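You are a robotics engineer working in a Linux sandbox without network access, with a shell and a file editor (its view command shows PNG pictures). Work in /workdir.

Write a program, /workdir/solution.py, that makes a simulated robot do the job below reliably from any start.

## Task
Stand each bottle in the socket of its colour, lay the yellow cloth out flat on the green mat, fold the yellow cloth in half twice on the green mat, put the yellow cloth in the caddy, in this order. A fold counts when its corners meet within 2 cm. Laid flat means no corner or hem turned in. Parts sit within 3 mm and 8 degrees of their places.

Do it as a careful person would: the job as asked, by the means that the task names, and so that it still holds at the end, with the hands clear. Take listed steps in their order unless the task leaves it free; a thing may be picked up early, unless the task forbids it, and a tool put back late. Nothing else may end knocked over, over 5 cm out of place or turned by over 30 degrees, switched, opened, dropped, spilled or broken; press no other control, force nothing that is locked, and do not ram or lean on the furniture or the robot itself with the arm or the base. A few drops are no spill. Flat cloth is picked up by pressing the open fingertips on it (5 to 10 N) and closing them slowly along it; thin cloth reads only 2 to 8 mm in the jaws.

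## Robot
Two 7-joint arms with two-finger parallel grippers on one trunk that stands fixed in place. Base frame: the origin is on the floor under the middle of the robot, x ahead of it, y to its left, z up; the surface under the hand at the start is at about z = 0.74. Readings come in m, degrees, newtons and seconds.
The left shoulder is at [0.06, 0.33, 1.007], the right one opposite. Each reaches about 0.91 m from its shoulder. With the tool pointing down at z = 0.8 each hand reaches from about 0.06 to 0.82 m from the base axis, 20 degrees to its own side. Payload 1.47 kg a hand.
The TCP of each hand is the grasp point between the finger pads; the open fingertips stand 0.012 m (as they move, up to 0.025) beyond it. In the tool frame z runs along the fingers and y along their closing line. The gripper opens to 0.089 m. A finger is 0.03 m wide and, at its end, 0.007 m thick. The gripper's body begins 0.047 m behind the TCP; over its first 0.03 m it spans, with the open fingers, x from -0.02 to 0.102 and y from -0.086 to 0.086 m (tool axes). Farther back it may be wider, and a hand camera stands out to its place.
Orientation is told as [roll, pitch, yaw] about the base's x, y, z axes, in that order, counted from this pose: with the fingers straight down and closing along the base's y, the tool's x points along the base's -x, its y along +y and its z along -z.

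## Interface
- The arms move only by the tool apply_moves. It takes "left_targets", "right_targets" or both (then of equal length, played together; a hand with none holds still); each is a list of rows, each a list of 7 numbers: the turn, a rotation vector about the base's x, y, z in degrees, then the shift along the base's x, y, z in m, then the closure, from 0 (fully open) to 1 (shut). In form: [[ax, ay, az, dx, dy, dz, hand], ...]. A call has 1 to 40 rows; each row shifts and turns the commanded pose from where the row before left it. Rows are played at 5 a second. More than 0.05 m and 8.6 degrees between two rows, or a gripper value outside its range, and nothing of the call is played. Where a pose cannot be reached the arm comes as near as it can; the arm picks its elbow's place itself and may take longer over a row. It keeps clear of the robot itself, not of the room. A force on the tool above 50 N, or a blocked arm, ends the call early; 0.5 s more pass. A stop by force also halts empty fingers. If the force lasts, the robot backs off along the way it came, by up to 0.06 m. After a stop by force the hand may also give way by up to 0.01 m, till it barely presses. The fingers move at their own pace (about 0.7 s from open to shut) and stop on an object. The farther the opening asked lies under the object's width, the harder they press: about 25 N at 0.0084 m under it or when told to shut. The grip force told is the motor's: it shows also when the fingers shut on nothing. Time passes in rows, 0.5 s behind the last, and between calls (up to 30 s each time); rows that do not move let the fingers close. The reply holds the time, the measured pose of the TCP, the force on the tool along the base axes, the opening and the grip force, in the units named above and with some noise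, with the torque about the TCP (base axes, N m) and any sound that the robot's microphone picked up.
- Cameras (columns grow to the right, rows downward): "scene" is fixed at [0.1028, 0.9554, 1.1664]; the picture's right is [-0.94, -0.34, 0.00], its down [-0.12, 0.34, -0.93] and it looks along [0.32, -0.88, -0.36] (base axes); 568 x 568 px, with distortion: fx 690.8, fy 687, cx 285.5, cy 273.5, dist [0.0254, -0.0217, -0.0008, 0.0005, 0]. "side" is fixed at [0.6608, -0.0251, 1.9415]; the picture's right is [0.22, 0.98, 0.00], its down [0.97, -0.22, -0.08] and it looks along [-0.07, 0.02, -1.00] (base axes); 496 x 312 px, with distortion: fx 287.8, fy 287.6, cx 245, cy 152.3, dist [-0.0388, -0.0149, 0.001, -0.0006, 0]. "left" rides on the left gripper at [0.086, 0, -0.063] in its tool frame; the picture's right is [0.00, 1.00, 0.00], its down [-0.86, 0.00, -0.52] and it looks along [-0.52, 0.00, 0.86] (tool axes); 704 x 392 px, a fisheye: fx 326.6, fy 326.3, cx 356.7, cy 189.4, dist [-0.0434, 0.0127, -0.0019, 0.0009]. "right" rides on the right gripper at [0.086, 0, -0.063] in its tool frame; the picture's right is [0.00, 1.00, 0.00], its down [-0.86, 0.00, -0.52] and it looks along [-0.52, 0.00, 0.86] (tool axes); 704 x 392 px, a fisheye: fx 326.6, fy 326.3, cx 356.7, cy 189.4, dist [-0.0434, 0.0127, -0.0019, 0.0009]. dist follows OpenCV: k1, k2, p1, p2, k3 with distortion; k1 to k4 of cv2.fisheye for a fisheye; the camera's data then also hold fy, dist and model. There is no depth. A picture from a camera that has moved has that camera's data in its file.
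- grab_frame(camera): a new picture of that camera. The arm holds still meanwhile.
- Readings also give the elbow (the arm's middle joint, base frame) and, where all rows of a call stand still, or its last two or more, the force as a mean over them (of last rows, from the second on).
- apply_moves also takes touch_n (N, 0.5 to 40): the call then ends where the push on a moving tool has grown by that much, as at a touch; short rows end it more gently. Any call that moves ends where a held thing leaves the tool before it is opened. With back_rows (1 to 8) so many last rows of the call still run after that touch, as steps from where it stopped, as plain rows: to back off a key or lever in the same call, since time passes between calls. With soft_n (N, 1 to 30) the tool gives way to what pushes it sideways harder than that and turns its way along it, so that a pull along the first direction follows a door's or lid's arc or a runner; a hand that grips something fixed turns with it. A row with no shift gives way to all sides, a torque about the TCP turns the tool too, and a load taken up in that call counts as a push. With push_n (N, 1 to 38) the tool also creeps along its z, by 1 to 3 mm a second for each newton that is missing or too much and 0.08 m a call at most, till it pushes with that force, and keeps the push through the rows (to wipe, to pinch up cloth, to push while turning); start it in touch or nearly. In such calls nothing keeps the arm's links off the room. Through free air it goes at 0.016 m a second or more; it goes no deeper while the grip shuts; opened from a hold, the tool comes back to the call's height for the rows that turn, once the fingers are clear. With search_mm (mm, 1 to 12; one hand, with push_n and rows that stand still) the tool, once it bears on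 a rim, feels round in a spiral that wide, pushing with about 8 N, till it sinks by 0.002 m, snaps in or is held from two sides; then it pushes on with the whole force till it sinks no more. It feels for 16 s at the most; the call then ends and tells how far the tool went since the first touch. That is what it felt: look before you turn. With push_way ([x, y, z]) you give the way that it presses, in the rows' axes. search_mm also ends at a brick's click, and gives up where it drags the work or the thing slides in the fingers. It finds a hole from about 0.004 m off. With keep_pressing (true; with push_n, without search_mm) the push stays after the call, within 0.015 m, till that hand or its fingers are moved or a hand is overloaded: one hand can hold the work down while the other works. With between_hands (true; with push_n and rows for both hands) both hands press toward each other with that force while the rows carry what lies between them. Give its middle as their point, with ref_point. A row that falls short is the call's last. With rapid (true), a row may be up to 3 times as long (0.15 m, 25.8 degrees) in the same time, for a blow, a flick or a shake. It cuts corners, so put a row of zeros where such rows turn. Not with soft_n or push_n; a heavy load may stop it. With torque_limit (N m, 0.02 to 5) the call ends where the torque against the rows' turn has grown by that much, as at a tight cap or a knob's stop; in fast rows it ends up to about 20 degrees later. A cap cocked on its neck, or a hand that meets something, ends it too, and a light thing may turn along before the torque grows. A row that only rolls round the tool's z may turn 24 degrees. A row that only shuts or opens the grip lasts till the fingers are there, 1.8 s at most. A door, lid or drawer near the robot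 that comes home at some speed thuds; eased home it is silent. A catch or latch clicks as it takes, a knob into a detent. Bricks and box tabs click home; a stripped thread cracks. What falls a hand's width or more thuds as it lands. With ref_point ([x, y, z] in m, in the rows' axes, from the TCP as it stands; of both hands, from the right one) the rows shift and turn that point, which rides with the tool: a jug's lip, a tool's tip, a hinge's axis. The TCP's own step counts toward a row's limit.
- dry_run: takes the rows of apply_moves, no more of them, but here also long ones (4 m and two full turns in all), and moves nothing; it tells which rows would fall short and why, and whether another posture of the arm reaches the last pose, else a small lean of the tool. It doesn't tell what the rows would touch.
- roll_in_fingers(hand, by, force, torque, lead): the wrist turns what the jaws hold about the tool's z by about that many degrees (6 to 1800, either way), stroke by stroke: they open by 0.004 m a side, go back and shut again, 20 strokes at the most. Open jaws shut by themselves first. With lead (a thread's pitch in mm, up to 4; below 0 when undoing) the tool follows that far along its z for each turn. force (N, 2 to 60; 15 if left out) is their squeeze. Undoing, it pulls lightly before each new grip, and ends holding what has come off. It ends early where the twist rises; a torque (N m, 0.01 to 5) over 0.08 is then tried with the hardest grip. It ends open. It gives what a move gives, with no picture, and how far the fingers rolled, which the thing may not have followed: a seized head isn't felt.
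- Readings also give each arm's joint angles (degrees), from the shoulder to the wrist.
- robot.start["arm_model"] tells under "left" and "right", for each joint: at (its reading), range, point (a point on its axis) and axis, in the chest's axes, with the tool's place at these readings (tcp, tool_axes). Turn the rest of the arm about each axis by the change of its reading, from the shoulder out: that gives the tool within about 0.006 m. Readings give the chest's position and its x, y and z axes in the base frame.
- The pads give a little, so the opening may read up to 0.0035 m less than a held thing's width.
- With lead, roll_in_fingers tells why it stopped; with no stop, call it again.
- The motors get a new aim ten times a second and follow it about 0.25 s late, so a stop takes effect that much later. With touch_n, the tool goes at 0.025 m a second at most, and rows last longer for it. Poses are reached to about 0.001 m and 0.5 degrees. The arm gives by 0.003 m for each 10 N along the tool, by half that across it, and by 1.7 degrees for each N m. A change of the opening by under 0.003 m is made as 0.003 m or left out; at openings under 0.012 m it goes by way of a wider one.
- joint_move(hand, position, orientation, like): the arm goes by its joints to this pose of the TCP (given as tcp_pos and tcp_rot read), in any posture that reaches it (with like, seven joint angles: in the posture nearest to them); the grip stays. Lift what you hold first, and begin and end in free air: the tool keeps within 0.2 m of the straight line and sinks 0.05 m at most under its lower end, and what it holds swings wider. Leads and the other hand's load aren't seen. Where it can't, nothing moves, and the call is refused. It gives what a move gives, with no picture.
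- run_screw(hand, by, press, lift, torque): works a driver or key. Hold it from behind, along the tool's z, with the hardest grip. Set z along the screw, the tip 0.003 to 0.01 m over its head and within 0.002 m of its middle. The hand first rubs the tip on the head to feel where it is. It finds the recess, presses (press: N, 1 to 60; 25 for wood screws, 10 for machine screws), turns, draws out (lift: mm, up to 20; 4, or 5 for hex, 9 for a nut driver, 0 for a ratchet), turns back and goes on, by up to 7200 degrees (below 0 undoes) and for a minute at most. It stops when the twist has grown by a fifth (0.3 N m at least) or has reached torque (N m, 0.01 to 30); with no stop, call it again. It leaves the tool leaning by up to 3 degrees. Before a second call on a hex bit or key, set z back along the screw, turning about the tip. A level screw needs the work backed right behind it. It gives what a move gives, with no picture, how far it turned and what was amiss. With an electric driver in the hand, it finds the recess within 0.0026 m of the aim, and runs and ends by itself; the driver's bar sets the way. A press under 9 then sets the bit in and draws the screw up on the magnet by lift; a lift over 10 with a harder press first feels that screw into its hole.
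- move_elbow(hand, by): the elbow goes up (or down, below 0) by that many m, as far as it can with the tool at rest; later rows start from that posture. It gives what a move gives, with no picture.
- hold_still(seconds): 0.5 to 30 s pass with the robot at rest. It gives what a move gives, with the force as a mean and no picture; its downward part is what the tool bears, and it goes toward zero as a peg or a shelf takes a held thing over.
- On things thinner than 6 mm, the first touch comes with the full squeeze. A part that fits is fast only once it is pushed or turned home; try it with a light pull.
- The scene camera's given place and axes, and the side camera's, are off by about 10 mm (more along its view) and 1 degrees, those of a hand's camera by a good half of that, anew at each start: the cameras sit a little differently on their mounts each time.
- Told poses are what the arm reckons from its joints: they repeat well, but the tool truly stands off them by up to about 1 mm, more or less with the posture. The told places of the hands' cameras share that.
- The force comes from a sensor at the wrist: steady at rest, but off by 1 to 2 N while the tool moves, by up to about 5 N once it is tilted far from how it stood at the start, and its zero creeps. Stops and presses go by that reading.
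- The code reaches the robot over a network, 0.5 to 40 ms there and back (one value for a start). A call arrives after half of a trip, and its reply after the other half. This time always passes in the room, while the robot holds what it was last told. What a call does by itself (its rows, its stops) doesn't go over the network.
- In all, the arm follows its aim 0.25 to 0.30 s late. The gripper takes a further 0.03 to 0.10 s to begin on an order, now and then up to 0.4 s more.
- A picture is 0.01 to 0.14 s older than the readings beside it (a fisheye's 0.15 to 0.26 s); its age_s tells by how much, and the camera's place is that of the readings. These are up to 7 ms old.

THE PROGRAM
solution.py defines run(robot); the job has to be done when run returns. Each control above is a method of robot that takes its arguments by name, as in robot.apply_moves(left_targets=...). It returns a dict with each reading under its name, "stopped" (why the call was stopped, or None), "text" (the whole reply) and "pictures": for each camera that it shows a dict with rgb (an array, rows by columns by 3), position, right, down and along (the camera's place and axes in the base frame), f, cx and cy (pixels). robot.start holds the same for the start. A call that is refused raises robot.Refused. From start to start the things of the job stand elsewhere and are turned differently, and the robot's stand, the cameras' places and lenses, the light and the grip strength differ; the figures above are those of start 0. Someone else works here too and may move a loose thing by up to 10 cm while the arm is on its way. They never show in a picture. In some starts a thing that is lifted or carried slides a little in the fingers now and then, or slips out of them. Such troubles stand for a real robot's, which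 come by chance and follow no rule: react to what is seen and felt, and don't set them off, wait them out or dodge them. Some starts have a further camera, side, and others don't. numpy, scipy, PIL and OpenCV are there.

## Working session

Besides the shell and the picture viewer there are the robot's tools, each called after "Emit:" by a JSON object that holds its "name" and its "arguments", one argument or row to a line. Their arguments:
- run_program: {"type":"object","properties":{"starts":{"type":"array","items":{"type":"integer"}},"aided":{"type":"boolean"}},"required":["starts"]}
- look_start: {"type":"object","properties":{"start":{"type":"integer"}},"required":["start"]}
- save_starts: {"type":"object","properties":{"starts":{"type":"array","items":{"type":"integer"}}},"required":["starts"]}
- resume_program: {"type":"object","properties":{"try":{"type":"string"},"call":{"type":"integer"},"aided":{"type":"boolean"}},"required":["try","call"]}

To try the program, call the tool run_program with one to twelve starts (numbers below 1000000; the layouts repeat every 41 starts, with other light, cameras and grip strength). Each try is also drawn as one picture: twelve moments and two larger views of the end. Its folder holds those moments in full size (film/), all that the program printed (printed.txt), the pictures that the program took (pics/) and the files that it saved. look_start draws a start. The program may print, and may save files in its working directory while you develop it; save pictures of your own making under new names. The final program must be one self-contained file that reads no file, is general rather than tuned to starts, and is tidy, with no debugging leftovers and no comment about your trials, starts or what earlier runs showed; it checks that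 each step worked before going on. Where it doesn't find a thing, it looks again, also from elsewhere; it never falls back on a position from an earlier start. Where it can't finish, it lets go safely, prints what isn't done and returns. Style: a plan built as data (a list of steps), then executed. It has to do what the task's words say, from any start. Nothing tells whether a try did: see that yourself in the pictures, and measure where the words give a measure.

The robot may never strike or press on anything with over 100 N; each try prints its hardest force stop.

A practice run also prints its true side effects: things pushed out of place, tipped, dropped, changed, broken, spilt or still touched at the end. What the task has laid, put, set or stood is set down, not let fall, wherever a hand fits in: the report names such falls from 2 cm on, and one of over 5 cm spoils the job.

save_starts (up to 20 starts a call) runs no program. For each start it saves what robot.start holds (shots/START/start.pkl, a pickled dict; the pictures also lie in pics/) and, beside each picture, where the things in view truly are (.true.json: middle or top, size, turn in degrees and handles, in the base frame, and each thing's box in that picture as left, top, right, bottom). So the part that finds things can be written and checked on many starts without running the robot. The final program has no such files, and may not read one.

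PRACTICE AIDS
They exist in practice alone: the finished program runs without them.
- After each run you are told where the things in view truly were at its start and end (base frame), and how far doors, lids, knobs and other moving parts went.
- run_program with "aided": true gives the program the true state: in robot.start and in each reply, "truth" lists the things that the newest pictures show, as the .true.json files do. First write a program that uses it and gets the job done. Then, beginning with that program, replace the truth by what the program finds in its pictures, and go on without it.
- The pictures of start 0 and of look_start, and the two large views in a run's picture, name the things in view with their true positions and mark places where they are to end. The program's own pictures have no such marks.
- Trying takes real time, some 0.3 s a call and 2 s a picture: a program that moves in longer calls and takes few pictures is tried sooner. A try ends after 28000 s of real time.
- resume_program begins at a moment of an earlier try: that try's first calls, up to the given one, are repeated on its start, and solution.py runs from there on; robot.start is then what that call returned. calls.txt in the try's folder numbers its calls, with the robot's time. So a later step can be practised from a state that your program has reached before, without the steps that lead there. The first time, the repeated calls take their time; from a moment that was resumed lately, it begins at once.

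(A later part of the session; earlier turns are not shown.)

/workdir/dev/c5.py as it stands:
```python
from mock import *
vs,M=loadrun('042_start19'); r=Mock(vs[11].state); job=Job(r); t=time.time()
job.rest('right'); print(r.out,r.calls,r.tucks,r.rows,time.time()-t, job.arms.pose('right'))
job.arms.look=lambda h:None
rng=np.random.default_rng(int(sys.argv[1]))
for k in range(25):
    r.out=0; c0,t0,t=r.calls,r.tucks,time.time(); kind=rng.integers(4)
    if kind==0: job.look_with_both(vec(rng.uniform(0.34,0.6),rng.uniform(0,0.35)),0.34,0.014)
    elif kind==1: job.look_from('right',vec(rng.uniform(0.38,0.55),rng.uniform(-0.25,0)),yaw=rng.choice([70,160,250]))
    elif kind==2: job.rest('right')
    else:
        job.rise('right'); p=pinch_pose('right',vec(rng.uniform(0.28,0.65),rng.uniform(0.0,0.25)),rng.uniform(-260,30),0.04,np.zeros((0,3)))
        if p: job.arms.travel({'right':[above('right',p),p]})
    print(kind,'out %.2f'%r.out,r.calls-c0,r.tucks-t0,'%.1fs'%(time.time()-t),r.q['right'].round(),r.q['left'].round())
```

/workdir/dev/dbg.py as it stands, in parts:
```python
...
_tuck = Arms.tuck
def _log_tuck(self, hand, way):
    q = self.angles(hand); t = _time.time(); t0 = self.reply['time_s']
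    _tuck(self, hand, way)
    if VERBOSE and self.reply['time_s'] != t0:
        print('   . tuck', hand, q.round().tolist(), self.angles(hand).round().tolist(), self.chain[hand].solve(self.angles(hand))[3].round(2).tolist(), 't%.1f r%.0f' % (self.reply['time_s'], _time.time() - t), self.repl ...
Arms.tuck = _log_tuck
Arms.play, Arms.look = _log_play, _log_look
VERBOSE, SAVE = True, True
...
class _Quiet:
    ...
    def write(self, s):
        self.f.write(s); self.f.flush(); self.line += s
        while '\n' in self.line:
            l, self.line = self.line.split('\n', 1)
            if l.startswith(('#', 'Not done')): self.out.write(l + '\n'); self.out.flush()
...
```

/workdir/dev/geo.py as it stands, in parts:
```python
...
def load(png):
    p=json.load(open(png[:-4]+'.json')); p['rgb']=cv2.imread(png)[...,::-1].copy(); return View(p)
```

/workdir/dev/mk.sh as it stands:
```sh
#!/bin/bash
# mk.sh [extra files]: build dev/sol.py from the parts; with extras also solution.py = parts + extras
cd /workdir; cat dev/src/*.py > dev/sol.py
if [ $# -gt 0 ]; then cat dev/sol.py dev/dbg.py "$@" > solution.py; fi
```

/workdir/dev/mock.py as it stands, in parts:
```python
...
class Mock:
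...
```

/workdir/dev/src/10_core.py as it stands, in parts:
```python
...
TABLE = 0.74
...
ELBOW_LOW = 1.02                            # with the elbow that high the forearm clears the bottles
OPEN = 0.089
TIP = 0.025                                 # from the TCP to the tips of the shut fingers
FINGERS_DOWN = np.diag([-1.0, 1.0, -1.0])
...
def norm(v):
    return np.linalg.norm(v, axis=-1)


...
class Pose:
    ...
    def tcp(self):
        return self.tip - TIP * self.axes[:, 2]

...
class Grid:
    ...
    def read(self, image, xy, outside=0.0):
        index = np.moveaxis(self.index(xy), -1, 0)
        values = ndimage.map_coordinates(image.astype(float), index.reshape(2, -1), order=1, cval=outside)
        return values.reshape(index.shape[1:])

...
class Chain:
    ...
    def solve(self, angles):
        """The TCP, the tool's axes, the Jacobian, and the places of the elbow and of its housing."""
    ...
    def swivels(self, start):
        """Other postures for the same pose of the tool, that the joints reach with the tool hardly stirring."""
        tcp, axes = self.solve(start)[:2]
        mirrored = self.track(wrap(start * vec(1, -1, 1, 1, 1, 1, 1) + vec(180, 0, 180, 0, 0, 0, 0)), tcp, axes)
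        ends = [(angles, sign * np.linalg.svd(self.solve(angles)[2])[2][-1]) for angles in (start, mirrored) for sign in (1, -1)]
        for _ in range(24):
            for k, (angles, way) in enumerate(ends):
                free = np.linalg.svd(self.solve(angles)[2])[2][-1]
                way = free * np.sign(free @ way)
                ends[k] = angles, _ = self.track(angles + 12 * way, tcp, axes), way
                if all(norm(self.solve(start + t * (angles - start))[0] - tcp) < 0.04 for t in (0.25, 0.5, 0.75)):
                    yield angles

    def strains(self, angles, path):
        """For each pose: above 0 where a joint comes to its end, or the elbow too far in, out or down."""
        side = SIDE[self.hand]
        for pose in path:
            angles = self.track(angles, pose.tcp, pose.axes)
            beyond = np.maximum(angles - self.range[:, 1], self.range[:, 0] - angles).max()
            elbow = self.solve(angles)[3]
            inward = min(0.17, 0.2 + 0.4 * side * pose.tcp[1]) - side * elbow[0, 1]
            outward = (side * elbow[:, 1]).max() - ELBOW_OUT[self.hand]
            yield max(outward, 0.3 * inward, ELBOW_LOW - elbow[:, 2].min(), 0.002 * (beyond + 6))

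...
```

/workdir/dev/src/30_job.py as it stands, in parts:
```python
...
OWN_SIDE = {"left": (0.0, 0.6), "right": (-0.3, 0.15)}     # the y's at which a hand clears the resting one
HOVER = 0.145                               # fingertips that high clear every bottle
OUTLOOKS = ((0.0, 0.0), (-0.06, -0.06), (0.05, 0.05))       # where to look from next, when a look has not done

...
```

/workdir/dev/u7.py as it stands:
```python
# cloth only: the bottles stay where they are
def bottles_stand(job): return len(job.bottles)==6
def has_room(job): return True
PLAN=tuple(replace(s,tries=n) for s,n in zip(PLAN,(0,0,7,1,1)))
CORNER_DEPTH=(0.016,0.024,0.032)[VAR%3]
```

Emit:
{"name": "run_program", "arguments": {
  "starts": [1,3,19,42,44,60,83,85,101],
  "aided": true
}}

```text
start 1: the program crashed; ended at 2 s after 1 calls; force stops 0; side effects: none; picture: runs/043_start1/film.png
truly, at the start (base frame, m): bike wash bottle middle [0.368, -0.117, 0.803], turned -110.0 degrees; wet lube bottle middle [0.36, -0.039, 0.799], turned -97.0 degrees; chain cleaner bottle middle [0.37, 0.035, 0.798], turned -84.0 degrees; dry lube bottle middle [0.472, 0.037, 0.799], turned -70.0 degrees; frame polish bottle middle [0.465, -0.035, 0.794], turned -70.0 degrees; tyre sealant bottle middle [0.474, -0.115, 0.801], turned -70.0 degrees; yellow cloth middle [0.503, 0.299, 0.76], its own corners [[0.525, 0.154, 0.741], [0.514, 0.3, 0.741], [0.388, 0.401, 0.741], [0.598, 0.312, 0.741]], 30% lying open; green mat top [0.56, 0.125, 0.74], turned -90.0 degrees; caddy top [0.425, -0.041, 0.744], turned -90.0 degrees; folded red jersey middle [0.455, -0.375, 0.771], turned -89.0 degrees; care caddy middle [0.46, -0.075, 0.755], turned -90.0 degrees; folded red jersey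 middle [0.465, -0.37, 0.75], turned -91.0 degrees
truly, at the end (base frame, m): bike wash bottle middle [0.368, -0.117, 0.803], turned -110.0 degrees; wet lube bottle middle [0.36, -0.039, 0.799], turned -97.0 degrees; chain cleaner bottle middle [0.37, 0.035, 0.798], turned -84.0 degrees; dry lube bottle middle [0.472, 0.037, 0.799], turned -70.0 degrees; frame polish bottle middle [0.465, -0.035, 0.794], turned -70.0 degrees; tyre sealant bottle middle [0.474, -0.115, 0.801], turned -70.0 degrees; yellow cloth middle [0.503, 0.299, 0.76], its own corners [[0.525, 0.154, 0.741], [0.514, 0.3, 0.741], [0.388, 0.401, 0.741], [0.598, 0.312, 0.741]], 30% lying open; green mat top [0.56, 0.125, 0.74], turned -90.0 degrees; caddy top [0.425, -0.041, 0.744], turned -90.0 degrees; folded red jersey middle [0.455, -0.375, 0.771], turned -89.0 degrees; care caddy middle [0.46, -0.075, 0.755], turned -90.0 degrees; folded red jersey middle [0.465, -0.37, 0.75], turned -91.0 degrees
Traceback (most recent call last):
  File "solution.py", line 1674, in run
    replan(); _run(robot); print('# real %.0f'%(_time.time()-_T0))
              ~~~~^^^^^^^
  File "solution.py", line 1548, in run
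    while look_over(job, failures):
          ~~~~~~~~~^^^^^^^^^^^^^^^
  File "solution.py", line 1524, in look_over
    survey(job)
    ~~~~~~^^^^^
  File "solution.py", line 1667, in survey
    try: _survey(job)
         ~~~~~~~^^^^^
  File "solution.py", line 908, in survey
    views = job.look_with_both(vec(0.52, 0.05) + aside, 0.4, OPEN)
  File "solution.py", line 885, in look_with_both
    self.arms.travel({h: self.arms.viewpoint(h, xy + vec(0, SIDE[h] * apart / 2), 0.32, 180.0 * SIDE[h], gap=gap)
    ~~~~~~~~~~~~~~~~^^^^^^^^^^^^^^^^^^^^^^^^^^^^^^^^^^^^^^^^^^^^^^^^^^^^^^^^^^^^^^^^^^^^^^^^^^^^^^^^^^^^^^^^^^^^^
  File "solution.py", line 437, in travel
    count = max(min(self.tuck(hand, path[1:]) for hand, path in paths.items()), 3)
                ~~~^^^^^^^^^^^^^^^^^^^^^^^^^^^^^^^^^^^^^^^^^^^^^^^^^^^^^^^^^^^
TypeError: '<' not supported between instances of 'NoneType' and 'NoneType'

start 3: the program crashed; ended at 2 s after 1 calls; force stops 0; side effects: none; picture: runs/043_start3/film.png
truly, at the start (base frame, m): bike wash bottle middle [0.318, -0.117, 0.803], turned -110.0 degrees; wet lube bottle middle [0.31, -0.039, 0.799], turned -97.0 degrees; chain cleaner bottle middle [0.32, 0.035, 0.798], turned -84.0 degrees; dry lube bottle middle [0.422, 0.037, 0.799], turned -70.0 degrees; frame polish bottle middle [0.415, -0.035, 0.794], turned -70.0 degrees; tyre sealant bottle middle [0.424, -0.115, 0.801], turned -70.0 degrees; yellow cloth middle [0.466, 0.319, 0.761], its own corners [[0.502, 0.197, 0.743], [0.498, 0.316, 0.741], [0.348, 0.429, 0.741], [0.551, 0.316, 0.746]], 30% lying open; green mat top [0.51, 0.125, 0.74], turned -90.0 degrees; caddy top [0.375, -0.041, 0.744], turned -90.0 degrees; folded red jersey middle [0.405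, -0.375, 0.771], turned -89.0 degrees; care caddy middle [0.41, -0.075, 0.755], turned -90.0 degrees; folded red jersey middle [0.415, -0.37, 0.75], turned -91.0 degrees; red junior jersey middle [0.723, 0.35, 0.772], its own corners (two of the hem, then the upper outer ends) [[0.644, 0.345, 0.741], [0.716, 0.353, 0.741], [0.772, 0.251, 0.741], [0.668, 0.426, 0.741]], the middle of its top edge [0.807, 0.327, 0.745], 21% lying open
truly, at the end (base frame, m): bike wash bottle middle [0.318, -0.117, 0.803], turned -110.0 degrees; wet lube bottle middle [0.31, -0.039, 0.799], turned -97.0 degrees; chain cleaner bottle middle [0.32, 0.035, 0.798], turned -84.0 degrees; dry lube bottle middle [0.422, 0.037, 0.799], turned -70.0 degrees; frame polish bottle middle [0.415, -0.035, 0.794], turned -70.0 degrees; tyre sealant bottle middle [0.424, -0.115, 0.801], turned -70.0 degrees; yellow cloth middle [0.466, 0.319, 0.761], its own corners [[0.502, 0.197, 0.743], [0.498, 0.316, 0.741], [0.348, 0.429, 0.741], [0.551, 0.316, 0.746]], 30% lying open; green mat top [0.51, 0.125, 0.74], turned -90.0 degrees; caddy top [0.375, -0.041, 0.744], turned -90.0 degrees; folded red jersey middle [0.405, -0.375, 0.771], turned -89.0 degrees; care caddy middle [0.41, -0.075, 0.755], turned -90.0 degrees; folded red jersey middle [0.415, -0.37, 0.75], turned -91.0 degrees; red junior jersey middle [0.723, 0.35, 0.772], its own corners (two of the hem, then the upper outer ends) [[0.644, 0.345, 0.741], [0.716, 0.353, 0.741], [0.772, 0.251, 0.741], [0.668, 0.426, 0.741]], the middle of its top edge [0.807, 0.327, 0.745], 21% lying open
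Traceback (most recent call last):
  File "solution.py", line 1674, in run
    replan(); _run(robot); print('# real %.0f'%(_time.time()-_T0))
              ~~~~^^^^^^^
  File "solution.py", line 1548, in run
    while look_over(job, failures):
          ~~~~~~~~~^^^^^^^^^^^^^^^
  File "solution.py", line 1524, in look_over
    survey(job)
    ~~~~~~^^^^^
  File "solution.py", line 1667, in survey
    try: _survey(job)
         ~~~~~~~^^^^^
  File "solution.py", line 908, in survey
    views = job.look_with_both(vec(0.52, 0.05) + aside, 0.4, OPEN)
  File "solution.py", line 885, in look_with_both
    self.arms.travel({h: self.arms.viewpoint(h, xy + vec(0, SIDE[h] * apart / 2), 0.32, 180.0 * SIDE[h], gap=gap)
    ~~~~~~~~~~~~~~~~^^^^^^^^^^^^^^^^^^^^^^^^^^^^^^^^^^^^^^^^^^^^^^^^^^^^^^^^^^^^^^^^^^^^^^^^^^^^^^^^^^^^^^^^^^^^^
  File "solution.py", line 437, in travel
    count = max(min(self.tuck(hand, path[1:]) for hand, path in paths.items()), 3)
                ~~~^^^^^^^^^^^^^^^^^^^^^^^^^^^^^^^^^^^^^^^^^^^^^^^^^^^^^^^^^^^
TypeError: '<' not supported between instances of 'NoneType' and 'NoneType'

start 19: the program crashed; ended at 0 s after 0 calls; force stops 0; side effects: none; picture: runs/043_start19/film.png
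truly, at the start (base frame, m): bike wash bottle middle [0.318, -0.217, 0.803], turned -110.0 degrees; wet lube bottle middle [0.31, -0.139, 0.799], turned -97.0 degrees; chain cleaner bottle middle [0.32, -0.065, 0.798], turned -84.0 degrees; dry lube bottle middle [0.422, -0.063, 0.799], turned -70.0 degrees; frame polish bottle middle [0.415, -0.135, 0.794], turned -70.0 degrees; tyre sealant bottle middle [0.424, -0.215, 0.801], turned -70.0 degrees; yellow cloth middle [0.449, 0.246, 0.758], its own corners [[0.466, 0.093, 0.743], [0.447, 0.229, 0.741], [0.354, 0.35, 0.741], [0.551, 0.264, 0.741]], 31% lying open; green mat top [0.51, 0.025, 0.74], turned -90.0 degrees; caddy top [0.375, -0.141, 0.744], turned -90.0 degrees; folded red jersey middle [0.405, -0.475, 0.771], turned -89.0 degrees; folded red jersey middle [0.415, -0.471, 0.75], turned -91.0 degrees; care caddy middle [0.41, -0.175, 0.755], turned -90.0 degrees; red junior jersey middle [0.723, 0.249, 0.772], its own corners (two of the hem, then the upper outer ends) [[0.644, 0.245, 0.741], [0.716, 0.253, 0.741], [0.772, 0.151, 0.741], [0.668, 0.326, 0.741]], the middle of its top edge [0.807, 0.227, 0.745], 21% lying open
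truly, at the end (base frame, m): bike wash bottle middle [0.318, -0.217, 0.803], turned -110.0 degrees; wet lube bottle middle [0.31, -0.139, 0.799], turned -97.0 degrees; chain cleaner bottle middle [0.32, -0.065, 0.798], turned -84.0 degrees; dry lube bottle middle [0.422, -0.063, 0.799], turned -70.0 degrees; frame polish bottle middle [0.415, -0.135, 0.794], turned -70.0 degrees; tyre sealant bottle middle [0.424, -0.215, 0.801], turned -70.0 degrees; yellow cloth middle [0.449, 0.246, 0.758], its own corners [[0.466, 0.093, 0.743], [0.447, 0.229, 0.741], [0.354, 0.35, 0.741], [0.551, 0.264, 0.741]], 31% lying open; green mat top [0.51, 0.025, 0.74], turned -90.0 degrees; caddy top [0.375, -0.141, 0.744], turned -90.0 degrees; folded red jersey middle [0.405, -0.475, 0.771], turned -89.0 degrees; folded red jersey middle [0.415, -0.471, 0.75], turned -91.0 degrees; care caddy middle [0.41, -0.175, 0.755], turned -90.0 degrees; red junior jersey middle [0.723, 0.249, 0.772], its own corners (two of the hem, then the upper outer ends) [[0.644, 0.245, 0.741], [0.716, 0.253, 0.741], [0.772, 0.151, 0.741], [0.668, 0.326, 0.741]], the middle of its top edge [0.807, 0.227, 0.745], 21% lying open
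Traceback (most recent call last):
  File "solution.py", line 1674, in run
    replan(); _run(robot); print('# real %.0f'%(_time.time()-_T0))
              ~~~~^^^^^^^
  File "solution.py", line 1548, in run
    while look_over(job, failures):
          ~~~~~~~~~^^^^^^^^^^^^^^^
  File "solution.py", line 1524, in look_over
    survey(job)
    ~~~~~~^^^^^
  File "solution.py", line 1667, in survey
    try: _survey(job)
         ~~~~~~~^^^^^
  File "solution.py", line 908, in survey
    views = job.look_with_both(vec(0.52, 0.05) + aside, 0.4, OPEN)
  File "solution.py", line 885, in look_with_both
    self.arms.travel({h: self.arms.viewpoint(h, xy + vec(0, SIDE[h] * apart / 2), 0.32, 180.0 * SIDE[h], gap=gap)
    ~~~~~~~~~~~~~~~~^^^^^^^^^^^^^^^^^^^^^^^^^^^^^^^^^^^^^^^^^^^^^^^^^^^^^^^^^^^^^^^^^^^^^^^^^^^^^^^^^^^^^^^^^^^^^
  File "solution.py", line 437, in travel
    count = max(min(self.tuck(hand, path[1:]) for hand, path in paths.items()), 3)
                ~~~^^^^^^^^^^^^^^^^^^^^^^^^^^^^^^^^^^^^^^^^^^^^^^^^^^^^^^^^^^^
TypeError: '<' not supported between instances of 'NoneType' and 'NoneType'

start 42: the program crashed; ended at 2 s after 1 calls; force stops 0; side effects: none; picture: runs/043_start42/film.png
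truly, at the start (base frame, m): bike wash bottle middle [0.368, -0.117, 0.803], turned -110.0 degrees; wet lube bottle middle [0.36, -0.039, 0.799], turned -97.0 degrees; chain cleaner bottle middle [0.37, 0.035, 0.798], turned -84.0 degrees; dry lube bottle middle [0.472, 0.037, 0.799], turned -70.0 degrees; frame polish bottle middle [0.465, -0.035, 0.794], turned -70.0 degrees; tyre sealant bottle middle [0.474, -0.115, 0.801], turned -70.0 degrees; yellow cloth middle [0.503, 0.298, 0.76], its own corners [[0.525, 0.154, 0.741], [0.514, 0.299, 0.741], [0.388, 0.4, 0.741], [0.598, 0.312, 0.741]], 30% lying open; green mat top [0.56, 0.125, 0.74], turned -90.0 degrees; caddy top [0.425, -0.041, 0.744], turned -90.0 degrees; folded red jersey middle [0.455, -0.375, 0.771], turned -89.0 degrees; care caddy middle [0.46, -0.075, 0.755], turned -90.0 degrees; folded red jersey middle [0.465, -0.371, 0.75], turned -91.0 degrees
truly, at the end (base frame, m): bike wash bottle middle [0.368, -0.117, 0.803], turned -110.0 degrees; wet lube bottle middle [0.36, -0.039, 0.799], turned -97.0 degrees; chain cleaner bottle middle [0.37, 0.035, 0.798], turned -84.0 degrees; dry lube bottle middle [0.472, 0.037, 0.799], turned -70.0 degrees; frame polish bottle middle [0.465, -0.035, 0.794], turned -70.0 degrees; tyre sealant bottle middle [0.474, -0.115, 0.801], turned -70.0 degrees; yellow cloth middle [0.503, 0.298, 0.76], its own corners [[0.525, 0.154, 0.741], [0.514, 0.299, 0.741], [0.388, 0.4, 0.741], [0.598, 0.312, 0.741]], 30% lying open; green mat top [0.56, 0.125, 0.74], turned -90.0 degrees; caddy top [0.425, -0.041, 0.744], turned -90.0 degrees; folded red jersey middle [0.455, -0.375, 0.771], turned -89.0 degrees; care caddy middle [0.46, -0.075, 0.755], turned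 -90.0 degrees; folded red jersey middle [0.465, -0.371, 0.75], turned -91.0 degrees
Traceback (most recent call last):
  File "solution.py", line 1674, in run
    replan(); _run(robot); print('# real %.0f'%(_time.time()-_T0))
              ~~~~^^^^^^^
  File "solution.py", line 1548, in run
    while look_over(job, failures):
          ~~~~~~~~~^^^^^^^^^^^^^^^
  File "solution.py", line 1524, in look_over
    survey(job)
    ~~~~~~^^^^^
  File "solution.py", line 1667, in survey
    try: _survey(job)
         ~~~~~~~^^^^^
  File "solution.py", line 908, in survey
    views = job.look_with_both(vec(0.52, 0.05) + aside, 0.4, OPEN)
  File "solution.py", line 885, in look_with_both
    self.arms.travel({h: self.arms.viewpoint(h, xy + vec(0, SIDE[h] * apart / 2), 0.32, 180.0 * SIDE[h], gap=gap)
    ~~~~~~~~~~~~~~~~^^^^^^^^^^^^^^^^^^^^^^^^^^^^^^^^^^^^^^^^^^^^^^^^^^^^^^^^^^^^^^^^^^^^^^^^^^^^^^^^^^^^^^^^^^^^^
  File "solution.py", line 437, in travel
    count = max(min(self.tuck(hand, path[1:]) for hand, path in paths.items()), 3)
                ~~~^^^^^^^^^^^^^^^^^^^^^^^^^^^^^^^^^^^^^^^^^^^^^^^^^^^^^^^^^^^
TypeError: '<' not supported between instances of 'NoneType' and 'NoneType'

start 44: the program crashed; ended at 1 s after 1 calls; force stops 0; side effects: none; picture: runs/043_start44/film.png
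truly, at the start (base frame, m): bike wash bottle middle [0.318, -0.117, 0.803], turned -110.0 degrees; wet lube bottle middle [0.31, -0.039, 0.799], turned -97.0 degrees; chain cleaner bottle middle [0.32, 0.035, 0.798], turned -84.0 degrees; dry lube bottle middle [0.422, 0.037, 0.799], turned -70.0 degrees; frame polish bottle middle [0.415, -0.035, 0.794], turned -70.0 degrees; tyre sealant bottle middle [0.424, -0.115, 0.801], turned -70.0 degrees; yellow cloth middle [0.466, 0.319, 0.761], its own corners [[0.502, 0.196, 0.743], [0.498, 0.315, 0.741], [0.348, 0.428, 0.741], [0.551, 0.316, 0.746]], 30% lying open; green mat top [0.51, 0.125, 0.74], turned -90.0 degrees; caddy top [0.375, -0.041, 0.744], turned -90.0 degrees; folded red jersey middle [0.405, -0.375, 0.771], turned -89.0 degrees; folded red jersey middle [0.415, -0.371, 0.75], turned -91.0 degrees; care caddy middle [0.41, -0.075, 0.755], turned -90.0 degrees
truly, at the end (base frame, m): bike wash bottle middle [0.318, -0.117, 0.803], turned -110.0 degrees; wet lube bottle middle [0.31, -0.039, 0.799], turned -97.0 degrees; chain cleaner bottle middle [0.32, 0.035, 0.798], turned -84.0 degrees; dry lube bottle middle [0.422, 0.037, 0.799], turned -70.0 degrees; frame polish bottle middle [0.415, -0.035, 0.794], turned -70.0 degrees; tyre sealant bottle middle [0.424, -0.115, 0.801], turned -70.0 degrees; yellow cloth middle [0.466, 0.319, 0.761], its own corners [[0.502, 0.196, 0.743], [0.498, 0.315, 0.741], [0.348, 0.428, 0.741], [0.551, 0.316, 0.746]], 30% lying open; green mat top [0.51, 0.125, 0.74], turned -90.0 degrees; caddy top [0.375, -0.041, 0.744], turned -90.0 degrees; folded red jersey middle [0.405, -0.375, 0.771], turned -89.0 degrees; folded red jersey middle [0.415, -0.371,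 0.75], turned -91.0 degrees; care caddy middle [0.41, -0.075, 0.755], turned -90.0 degrees
Traceback (most recent call last):
  File "solution.py", line 1674, in run
    replan(); _run(robot); print('# real %.0f'%(_time.time()-_T0))
              ~~~~^^^^^^^
  File "solution.py", line 1548, in run
    while look_over(job, failures):
          ~~~~~~~~~^^^^^^^^^^^^^^^
  File "solution.py", line 1524, in look_over
    survey(job)
    ~~~~~~^^^^^
  File "solution.py", line 1667, in survey
    try: _survey(job)
         ~~~~~~~^^^^^
  File "solution.py", line 908, in survey
    views = job.look_with_both(vec(0.52, 0.05) + aside, 0.4, OPEN)
  File "solution.py", line 885, in look_with_both
    self.arms.travel({h: self.arms.viewpoint(h, xy + vec(0, SIDE[h] * apart / 2), 0.32, 180.0 * SIDE[h], gap=gap)
    ~~~~~~~~~~~~~~~~^^^^^^^^^^^^^^^^^^^^^^^^^^^^^^^^^^^^^^^^^^^^^^^^^^^^^^^^^^^^^^^^^^^^^^^^^^^^^^^^^^^^^^^^^^^^^
  File "solution.py", line 437, in travel
    count = max(min(self.tuck(hand, path[1:]) for hand, path in paths.items()), 3)
                ~~~^^^^^^^^^^^^^^^^^^^^^^^^^^^^^^^^^^^^^^^^^^^^^^^^^^^^^^^^^^^
TypeError: '<' not supported between instances of 'NoneType' and 'NoneType'

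start 60: the program crashed; ended at 0 s after 0 calls; force stops 0; side effects: none; picture: runs/043_start60/film.png
truly, at the start (base frame, m): bike wash bottle middle [0.318, -0.217, 0.803], turned -110.0 degrees; wet lube bottle middle [0.31, -0.139, 0.799], turned -97.0 degrees; chain cleaner bottle middle [0.32, -0.065, 0.798], turned -84.0 degrees; dry lube bottle middle [0.422, -0.063, 0.799], turned -70.0 degrees; frame polish bottle middle [0.415, -0.135, 0.794], turned -70.0 degrees; tyre sealant bottle middle [0.424, -0.215, 0.801], turned -70.0 degrees; yellow cloth middle [0.449, 0.246, 0.758], its own corners [[0.466, 0.093, 0.743], [0.447, 0.229, 0.741], [0.354, 0.35, 0.741], [0.551, 0.264, 0.741]], 31% lying open; green mat top [0.51, 0.025, 0.74], turned -90.0 degrees; caddy top [0.375, -0.141, 0.744], turned -90.0 degrees; folded red jersey middle [0.405, -0.475, 0.771], turned -89.0 degrees; folded red jersey middle [0.415, -0.471, 0.75], turned -91.0 degrees; care caddy middle [0.41, -0.175, 0.755], turned -90.0 degrees
truly, at the end (base frame, m): bike wash bottle middle [0.318, -0.217, 0.803], turned -110.0 degrees; wet lube bottle middle [0.31, -0.139, 0.799], turned -97.0 degrees; chain cleaner bottle middle [0.32, -0.065, 0.798], turned -84.0 degrees; dry lube bottle middle [0.422, -0.063, 0.799], turned -70.0 degrees; frame polish bottle middle [0.415, -0.135, 0.794], turned -70.0 degrees; tyre sealant bottle middle [0.424, -0.215, 0.801], turned -70.0 degrees; yellow cloth middle [0.449, 0.246, 0.758], its own corners [[0.466, 0.093, 0.743], [0.447, 0.229, 0.741], [0.354, 0.35, 0.741], [0.551, 0.264, 0.741]], 31% lying open; green mat top [0.51, 0.025, 0.74], turned -90.0 degrees; caddy top [0.375, -0.141, 0.744], turned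 -90.0 degrees; folded red jersey middle [0.405, -0.475, 0.771], turned -89.0 degrees; folded red jersey middle [0.415, -0.471, 0.75], turned -91.0 degrees; care caddy middle [0.41, -0.175, 0.755], turned -90.0 degrees
Traceback (most recent call last):
  File "solution.py", line 1674, in run
    replan(); _run(robot); print('# real %.0f'%(_time.time()-_T0))
              ~~~~^^^^^^^
  File "solution.py", line 1548, in run
    while look_over(job, failures):
          ~~~~~~~~~^^^^^^^^^^^^^^^
  File "solution.py", line 1524, in look_over
    survey(job)
    ~~~~~~^^^^^
  File "solution.py", line 1667, in survey
    try: _survey(job)
         ~~~~~~~^^^^^
  File "solution.py", line 908, in survey
    views = job.look_with_both(vec(0.52, 0.05) + aside, 0.4, OPEN)
  File "solution.py", line 885, in look_with_both
    self.arms.travel({h: self.arms.viewpoint(h, xy + vec(0, SIDE[h] * apart / 2), 0.32, 180.0 * SIDE[h], gap=gap)
    ~~~~~~~~~~~~~~~~^^^^^^^^^^^^^^^^^^^^^^^^^^^^^^^^^^^^^^^^^^^^^^^^^^^^^^^^^^^^^^^^^^^^^^^^^^^^^^^^^^^^^^^^^^^^^
  File "solution.py", line 437, in travel
    count = max(min(self.tuck(hand, path[1:]) for hand, path in paths.items()), 3)
                ~~~^^^^^^^^^^^^^^^^^^^^^^^^^^^^^^^^^^^^^^^^^^^^^^^^^^^^^^^^^^^
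TypeError: '<' not supported between instances of 'NoneType' and 'NoneType'

start 83: the program crashed; ended at 2 s after 1 calls; force stops 0; side effects: none; picture: runs/043_start83/film.png
truly, at the start (base frame, m): bike wash bottle middle [0.368, -0.117, 0.803], turned -110.0 degrees; wet lube bottle middle [0.36, -0.039, 0.799], turned -97.0 degrees; chain cleaner bottle middle [0.37, 0.035, 0.798], turned -84.0 degrees; dry lube bottle middle [0.472, 0.037, 0.799], turned -70.0 degrees; frame polish bottle middle [0.465, -0.035, 0.794], turned -70.0 degrees; tyre sealant bottle middle [0.474, -0.115, 0.801], turned -70.0 degrees; yellow cloth middle [0.503, 0.299, 0.76], its own corners [[0.525, 0.154, 0.741], [0.514, 0.3, 0.741], [0.388, 0.401, 0.741], [0.598, 0.312, 0.741]], 30% lying open; green mat top [0.56, 0.125, 0.74], turned -90.0 degrees; caddy top [0.425, -0.041, 0.744], turned -90.0 degrees; folded red jersey middle [0.455, -0.375, 0.771], turned -89.0 degrees; care caddy middle [0.46, -0.075, 0.755], turned -90.0 degrees; folded red jersey middle [0.465, -0.37, 0.75], turned -91.0 degrees
truly, at the end (base frame, m): bike wash bottle middle [0.368, -0.117, 0.803], turned -110.0 degrees; wet lube bottle middle [0.36, -0.039, 0.799], turned -97.0 degrees; chain cleaner bottle middle [0.37, 0.035, 0.798], turned -84.0 degrees; dry lube bottle middle [0.472, 0.037, 0.799], turned -70.0 degrees; frame polish bottle middle [0.465, -0.035, 0.794], turned -70.0 degrees; tyre sealant bottle middle [0.474, -0.115, 0.801], turned -70.0 degrees; yellow cloth middle [0.503, 0.299, 0.76], its own corners [[0.525, 0.154, 0.741], [0.514, 0.3, 0.741], [0.388, 0.401, 0.741], [0.598, 0.312, 0.741]], 30% lying open; green mat top [0.56, 0.125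, 0.74], turned -90.0 degrees; caddy top [0.425, -0.041, 0.744], turned -90.0 degrees; folded red jersey middle [0.455, -0.375, 0.771], turned -89.0 degrees; care caddy middle [0.46, -0.075, 0.755], turned -90.0 degrees; folded red jersey middle [0.465, -0.37, 0.75], turned -91.0 degrees
Traceback (most recent call last):
  File "solution.py", line 1674, in run
    replan(); _run(robot); print('# real %.0f'%(_time.time()-_T0))
              ~~~~^^^^^^^
  File "solution.py", line 1548, in run
    while look_over(job, failures):
          ~~~~~~~~~^^^^^^^^^^^^^^^
  File "solution.py", line 1524, in look_over
    survey(job)
    ~~~~~~^^^^^
  File "solution.py", line 1667, in survey
    try: _survey(job)
         ~~~~~~~^^^^^
  File "solution.py", line 908, in survey
    views = job.look_with_both(vec(0.52, 0.05) + aside, 0.4, OPEN)
  File "solution.py", line 885, in look_with_both
    self.arms.travel({h: self.arms.viewpoint(h, xy + vec(0, SIDE[h] * apart / 2), 0.32, 180.0 * SIDE[h], gap=gap)
    ~~~~~~~~~~~~~~~~^^^^^^^^^^^^^^^^^^^^^^^^^^^^^^^^^^^^^^^^^^^^^^^^^^^^^^^^^^^^^^^^^^^^^^^^^^^^^^^^^^^^^^^^^^^^^
  File "solution.py", line 437, in travel
    count = max(min(self.tuck(hand, path[1:]) for hand, path in paths.items()), 3)
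                ~~~^^^^^^^^^^^^^^^^^^^^^^^^^^^^^^^^^^^^^^^^^^^^^^^^^^^^^^^^^^^
TypeError: '<' not supported between instances of 'NoneType' and 'NoneType'

start 85: the program crashed; ended at 2 s after 1 calls; force stops 0; side effects: none; picture: runs/043_start85/film.png
truly, at the start (base frame, m): bike wash bottle middle [0.318, -0.117, 0.803], turned -110.0 degrees; wet lube bottle middle [0.31, -0.039, 0.799], turned -97.0 degrees; chain cleaner bottle middle [0.32, 0.035, 0.798], turned -84.0 degrees; dry lube bottle middle [0.422, 0.037, 0.799], turned -70.0 degrees; frame polish bottle middle [0.415, -0.035, 0.794], turned -70.0 degrees; tyre sealant bottle middle [0.424, -0.115, 0.801], turned -70.0 degrees; yellow cloth middle [0.466, 0.319, 0.761], its own corners [[0.502, 0.197, 0.743], [0.498, 0.316, 0.741], [0.348, 0.429, 0.741], [0.551, 0.316, 0.746]], 30% lying open; green mat top [0.51, 0.125, 0.74], turned -90.0 degrees; caddy top [0.375, -0.041, 0.744], turned -90.0 degrees; care caddy middle [0.41, -0.075, 0.755], turned -90.0 degrees; folded red jersey middle [0.405, -0.375, 0.771], turned -89.0 degrees; folded red jersey middle [0.415, -0.37, 0.75], turned -91.0 degrees
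truly, at the end (base frame, m): bike wash bottle middle [0.318, -0.117, 0.803], turned -110.0 degrees; wet lube bottle middle [0.31, -0.039, 0.799], turned -97.0 degrees; chain cleaner bottle middle [0.32, 0.035, 0.798], turned -84.0 degrees; dry lube bottle middle [0.422, 0.037, 0.799], turned -70.0 degrees; frame polish bottle middle [0.415, -0.035, 0.794], turned -70.0 degrees; tyre sealant bottle middle [0.424, -0.115, 0.801], turned -70.0 degrees; yellow cloth middle [0.466, 0.319, 0.761], its own corners [[0.502, 0.197, 0.743], [0.498, 0.316, 0.741], [0.348, 0.429, 0.741], [0.551, 0.316, 0.746]], 30% lying open; green mat top [0.51, 0.125, 0.74], turned -90.0 degrees; caddy top [0.375, -0.041, 0.744], turned -90.0 degrees; care caddy middle [0.41, -0.075, 0.755], turned -90.0 degrees; folded red jersey middle [0.405, -0.375, 0.771], turned -89.0 degrees; folded red jersey middle [0.415, -0.37, 0.75], turned -91.0 degrees
Traceback (most recent call last):
  File "solution.py", line 1674, in run
    replan(); _run(robot); print('# real %.0f'%(_time.time()-_T0))
              ~~~~^^^^^^^
  File "solution.py", line 1548, in run
    while look_over(job, failures):
          ~~~~~~~~~^^^^^^^^^^^^^^^
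  File "solution.py", line 1524, in look_over
    survey(job)
    ~~~~~~^^^^^
  File "solution.py", line 1667, in survey
    try: _survey(job)
         ~~~~~~~^^^^^
  File "solution.py", line 908, in survey
    views = job.look_with_both(vec(0.52, 0.05) + aside, 0.4, OPEN)
  File "solution.py", line 885, in look_with_both
    self.arms.travel({h: self.arms.viewpoint(h, xy + vec(0, SIDE[h] * apart / 2), 0.32, 180.0 * SIDE[h], gap=gap)
    ~~~~~~~~~~~~~~~~^^^^^^^^^^^^^^^^^^^^^^^^^^^^^^^^^^^^^^^^^^^^^^^^^^^^^^^^^^^^^^^^^^^^^^^^^^^^^^^^^^^^^^^^^^^^^
  File "solution.py", line 437, in travel
    count = max(min(self.tuck(hand, path[1:]) for hand, path in paths.items()), 3)
                ~~~^^^^^^^^^^^^^^^^^^^^^^^^^^^^^^^^^^^^^^^^^^^^^^^^^^^^^^^^^^^
TypeError: '<' not supported between instances of 'NoneType' and 'NoneType'

start 101: the program crashed; ended at 0 s after 0 calls; force stops 0; side effects: none; picture: runs/043_start101/film.png
truly, at the start (base frame, m): bike wash bottle middle [0.318, -0.217, 0.803], turned -110.0 degrees; wet lube bottle middle [0.31, -0.139, 0.799], turned -97.0 degrees; chain cleaner bottle middle [0.32, -0.065, 0.798], turned -84.0 degrees; dry lube bottle middle [0.422, -0.063, 0.799], turned -70.0 degrees; frame polish bottle middle [0.415, -0.135, 0.794], turned -70.0 degrees; tyre sealant bottle middle [0.424, -0.215, 0.801], turned -70.0 degrees; yellow cloth middle [0.449, 0.246, 0.758], its own corners [[0.466, 0.093, 0.743], [0.447, 0.229, 0.741], [0.354, 0.35, 0.741], [0.551, 0.265, 0.741]], 31% lying open; green mat top [0.51, 0.025, 0.74], turned -90.0 degrees; caddy top [0.375, -0.141, 0.744], turned -90.0 degrees; folded red jersey middle [0.405, -0.475, 0.771], turned -89.0 degrees; folded red jersey middle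 [0.415, -0.47, 0.75], turned -91.0 degrees; care caddy middle [0.41, -0.175, 0.755], turned -90.0 degrees; red junior jersey middle [0.723, 0.25, 0.772], its own corners (two of the hem, then the upper outer ends) [[0.644, 0.245, 0.741], [0.716, 0.253, 0.741], [0.772, 0.151, 0.741], [0.668, 0.326, 0.741]], the middle of its top edge [0.807, 0.227, 0.745], 21% lying open
truly, at the end (base frame, m): bike wash bottle middle [0.318, -0.217, 0.803], turned -110.0 degrees; wet lube bottle middle [0.31, -0.139, 0.799], turned -97.0 degrees; chain cleaner bottle middle [0.32, -0.065, 0.798], turned -84.0 degrees; dry lube bottle middle [0.422, -0.063, 0.799], turned -70.0 degrees; frame polish bottle middle [0.415, -0.135, 0.794], turned -70.0 degrees; tyre sealant bottle middle [0.424, -0.215, 0.801], turned -70.0 degrees; yellow cloth middle [0.449, 0.246, 0.758], its own corners [[0.466, 0.093, 0.743], [0.447, 0.229, 0.741], [0.354, 0.35, 0.741], [0.551, 0.265, 0.741]], 31% lying open; green mat top [0.51, 0.025, 0.74], turned -90.0 degrees; caddy top [0.375, -0.141, 0.744], turned -90.0 degrees; folded red jersey middle [0.405, -0.475, 0.771], turned -89.0 degrees; folded red jersey middle [0.415, -0.47, 0.75], turned -91.0 degrees; care caddy middle [0.41, -0.175, 0.755], turned -90.0 degrees; red junior jersey middle [0.723, 0.25, 0.772], its own corners (two of the hem, then the upper outer ends) [[0.644, 0.245, 0.741], [0.716, 0.253, 0.741], [0.772, 0.151, 0.741], [0.668, 0.326, 0.741]], the middle of its top edge [0.807, 0.227, 0.745], 21% lying open
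Traceback (most recent call last):
  File "solution.py", line 1674, in run
    replan(); _run(robot); print('# real %.0f'%(_time.time()-_T0))
              ~~~~^^^^^^^
  File "solution.py", line 1548, in run
    while look_over(job, failures):
          ~~~~~~~~~^^^^^^^^^^^^^^^
  File "solution.py", line 1524, in look_over
    survey(job)
    ~~~~~~^^^^^
  File "solution.py", line 1667, in survey
    try: _survey(job)
         ~~~~~~~^^^^^
  File "solution.py", line 908, in survey
    views = job.look_with_both(vec(0.52, 0.05) + aside, 0.4, OPEN)
  File "solution.py", line 885, in look_with_both
    self.arms.travel({h: self.arms.viewpoint(h, xy + vec(0, SIDE[h] * apart / 2), 0.32, 180.0 * SIDE[h], gap=gap)
    ~~~~~~~~~~~~~~~~^^^^^^^^^^^^^^^^^^^^^^^^^^^^^^^^^^^^^^^^^^^^^^^^^^^^^^^^^^^^^^^^^^^^^^^^^^^^^^^^^^^^^^^^^^^^^
  File "solution.py", line 437, in travel
    count = max(min(self.tuck(hand, path[1:]) for hand, path in paths.items()), 3)
                ~~~^^^^^^^^^^^^^^^^^^^^^^^^^^^^^^^^^^^^^^^^^^^^^^^^^^^^^^^^^^^
TypeError: '<' not supported between instances of 'NoneType' and 'NoneType'
```

```bash
cd /workdir; python3 - <<'E'
p='dev/dbg.py'; s=open(p).read()
s=s.replace("    _tuck(self, hand, way)\n","    n = _tuck(self, hand, way)\n").replace("self.reply['stopped'] or '')\nArms.tuck","self.reply['stopped'] or '')\n    return n\nArms.tuck")
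open(p,'w').write(s)
p='dev/src/10_core.py'; s=open(p).read()
s=s.replace('''that the joints reach with the tool hardly stirring."""''','''that the joints reach with the tool straying and sinking little."""''')
s=s.replace('''                if all(norm(self.solve(start + t * (angles - start))[0] - tcp) < 0.04 for t in (0.25, 0.5, 0.75)):
''','''                strays = np.array([self.solve(start + t * (angles - start))[0] - tcp for t in (0.25, 0.5, 0.75)])
                if norm(strays).max() < 0.09 and -strays[:, 2].min() < max(tcp[2] - TIP - TABLE - HOVER, 0.008):
''')
s=s.replace('''            beyond = np.maximum(angles - self.range[:, 1], self.range[:, 0] - angles).max()
''','''            beyond = (np.maximum(angles - self.range[:, 1], self.range[:, 0] - angles) + JOINT_MARGINS).max()
''').replace("0.002 * (beyond + 6))","0.001 * beyond)")
s=s.replace('''OPEN = 0.089
''','''JOINT_MARGINS = (30, 6, 45, 6, 6, 6, 6)     # how far from its ends each joint is kept
HOVER = 0.145                               # fingertips that high clear every bottle
OPEN = 0.089
''')
open(p,'w').write(s)
p='dev/src/30_job.py'; s=open(p).read()
s=s.replace("HOVER = 0.145                               # fingertips that high clear every bottle\n","")
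open(p,'w').write(s)
p='dev/mock.py'; s=open(p).read()
s+='''    def grab_frame(self,camera):
        d=self.frames.pop(0)
        return dict(pictures={camera:d['picture']},truth=d['truth'])
'''
open(p,'w').write(s)
E
cat > dev/smoke.py <<'E'
# smoke.py RUN [n]: runs solution.py on the stand-in with that run's pictures, until they are used up
import os,sys,runpy,traceback
from mock import *
rr=sys.argv[1]; r=Mock(); r.frames=[pickle.load(open(f,'rb')) for f in sorted(glob.glob('/workdir/runs/%s/v*.pkl'%rr))]
if len(sys.argv)>2: r.frames=r.frames[:8]+[r.frames[int(n)+k] for n in sys.argv[2].split(',') for k in (-2,-1)]
os.makedirs('/tmp/smoke_start'+rr.split('start')[1],exist_ok=True); os.chdir('/tmp/smoke_start'+rr.split('start')[1])
try: runpy.run_path('/workdir/solution.py')['run'](r)
except IndexError as e:
    if 'pop from empty' not in str(e): traceback.print_exc()
print('# smoke: calls',r.calls,'tucks',r.tucks,'out %.2f'%r.out)
E
dev/mk.sh dev/rep.py dev/u7.py; cd dev; for s in 2 3 4 5 6 7 8 9 10 11 12 13; do python3 c5.py $s | awk '$2=="out" && $3>0.41' ; done; python3 smoke.py 037_start9 10,12,16,18,20,22; python3 smoke.py 042_start3 10,12,14,14,14
```

```text
# look 10 start A0.18 |0.19 z 8 1 5 29 t0
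# look 12 spread(3?,0) A0.87 |0.84 z 1 8 1 17 t0
# look 14 spread(2,1) A1.03 box 312 313 313 317 f10 |0.98 z 8 5 18 3 d 300 302 430 433 t0
# look 10 start A0.30 |0.30 z 3 1 1 6 t0
# look 12 spread(2,3) A1.00 box 305 310 313 315 f28 |0.95 z 2 1 1 2 d 254 277 367 436 t0
# look 14 draw_back A1.00 box 305 309 314 315 f28 |0.95 z 2 1 1 2 d 255 279 365 443 t0
# look 16 iron A1.00 box 305 309 314 315 f28 |0.95 z 2 1 1 2 d 255 279 365 443 t0
# look 18 iron A1.00 box 305 309 314 315 f28 |0.95 z 2 1 1 2 d 255 279 365 443 t0
# smoke: calls 77 tucks 15 out 0.44Traceback (most recent call last):
  File "/workdir/dev/smoke.py", line 7, in <module>
    try: runpy.run_path('/workdir/solution.py')['run'](r)
         ~~~~~~~~~~~~~~~~~~~~~~~~~~~~~~~~~~~~~~~~~~~~~^^^
  File "/workdir/solution.py", line 1677, in run
    replan(); _run(robot); print('# real %.0f'%(_time.time()-_T0))
              ~~~~^^^^^^^
  File "/workdir/solution.py", line 1551, in run
    index = next_step(job, index)
  File "/workdir/solution.py", line 1540, in next_step
    while index < len(PLAN) and PLAN[index].done(job):
                                ~~~~~~~~~~~~~~~~^^^^^
  File "/workdir/solution.py", line 1416, in folded_once
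    return on_mat(job) and job.cloth.fits(CLOTH / 2, CLOTH, 0.012, np.array([0.012, 0.012, 0.018, 0.018]), 0.012)
                           ~~~~~~~~~~~~~~^^^^^^^^^^^^^^^^^^^^^^^^^^^^^^^^^^^^^^^^^^^^^^^^^^^^^^^^^^^^^^^^^^^^^^^^
  File "/workdir/solution.py", line 833, in fits
    return self.whole and beyond.min() > -under and beyond.max() < over and self.flaw() < flaw
           ^^^^^^^^^^^^^^^^^^^^^^^^^^^^^^^^^^^^^^^^^^^^^^^^^^^^^^^^^^^^^^^^^^^^^^^^^^^^^^^^^^^
ValueError: The truth value of an array with more than one element is ambiguous. Use a.any() or a.all()
```

```bash
cd /workdir; sed -i 's/return self.whole and beyond.min() > -under and beyond.max() < over and self.flaw() < flaw/return self.whole and ((-under < beyond) \& (beyond < over)).all() and self.flaw() < flaw/' dev/src/25_cloth.py; dev/mk.sh dev/rep.py dev/u7.py; cd dev; python3 smoke.py 037_start9 10,12,16,18,20,22 | tail -4;  python3 smoke.py 042_start3 10,12,14,14,14 >/dev/null; grep -n -B2 -A1 'r\[.*b\[-0.4[1-9]' /tmp/smoke_start3/log.txt | cut -c1-220
```

```text
Not done: fold the cloth in half
Not done: fold the cloth in half again
# real 16
# smoke: calls 68 tucks 18 out 0.44
82-   . n3 t0.0 r0 l[0.2997, 0.4327, 0.823] y47 l[0.0, 0.0] F[0.0, 0.0, 0.0] g2.0 b[0.33 1.3 ] p[0.33 1.3 ] r[0.2992, 0.174, 0.823] y-43 l[-0.0, 0.0] F[0.0, 0.0, 0.0] g2.0 b[-0.17  1.27] p[-0.17  1.27]  
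83-   . n8 t0.0 r0 l[0.4, 0.4374, 1.09] y90 l[-0.0, -28.0] F[0.0, 0.0, 0.0] g2.0 b[0.32 1.32] p[0.32 1.32] r[0.4, 0.1886, 1.09] y-90 l[-0.0, 28.0] F[0.0, 0.0, 0.0] g2.0 b[-0.28  1.31] p[-0.28  1.31]  
84:   . n32 t0.0 r0 l[0.4, 0.533, 1.09] y90 l[0.0, -28.0] F[0.0, 0.0, 0.0] g2.0 b[0.3 1.3] p[0.3 1.3] r[0.4, 0.093, 1.09] y-90 l[0.0, 28.0] F[0.0, 0.0, 0.0] g2.0 b[-0.41  1.28] p[-0.41  1.28]  
85-   . n27 t0.0 r0 l[0.483, 0.5697, 0.757] y135 l[-15.0, -15.0] F[0.0, 0.0, 0.0] g2.0 b[0.47 1.24] p[0.47 1.24] r[0.483, 0.1377, 0.757] y-135 l[-15.0, 15.0] F[0.0, 0.0, 0.0] g2.0 b[-0.15  1.2 ] p[-0.15  1.2 ]  
```

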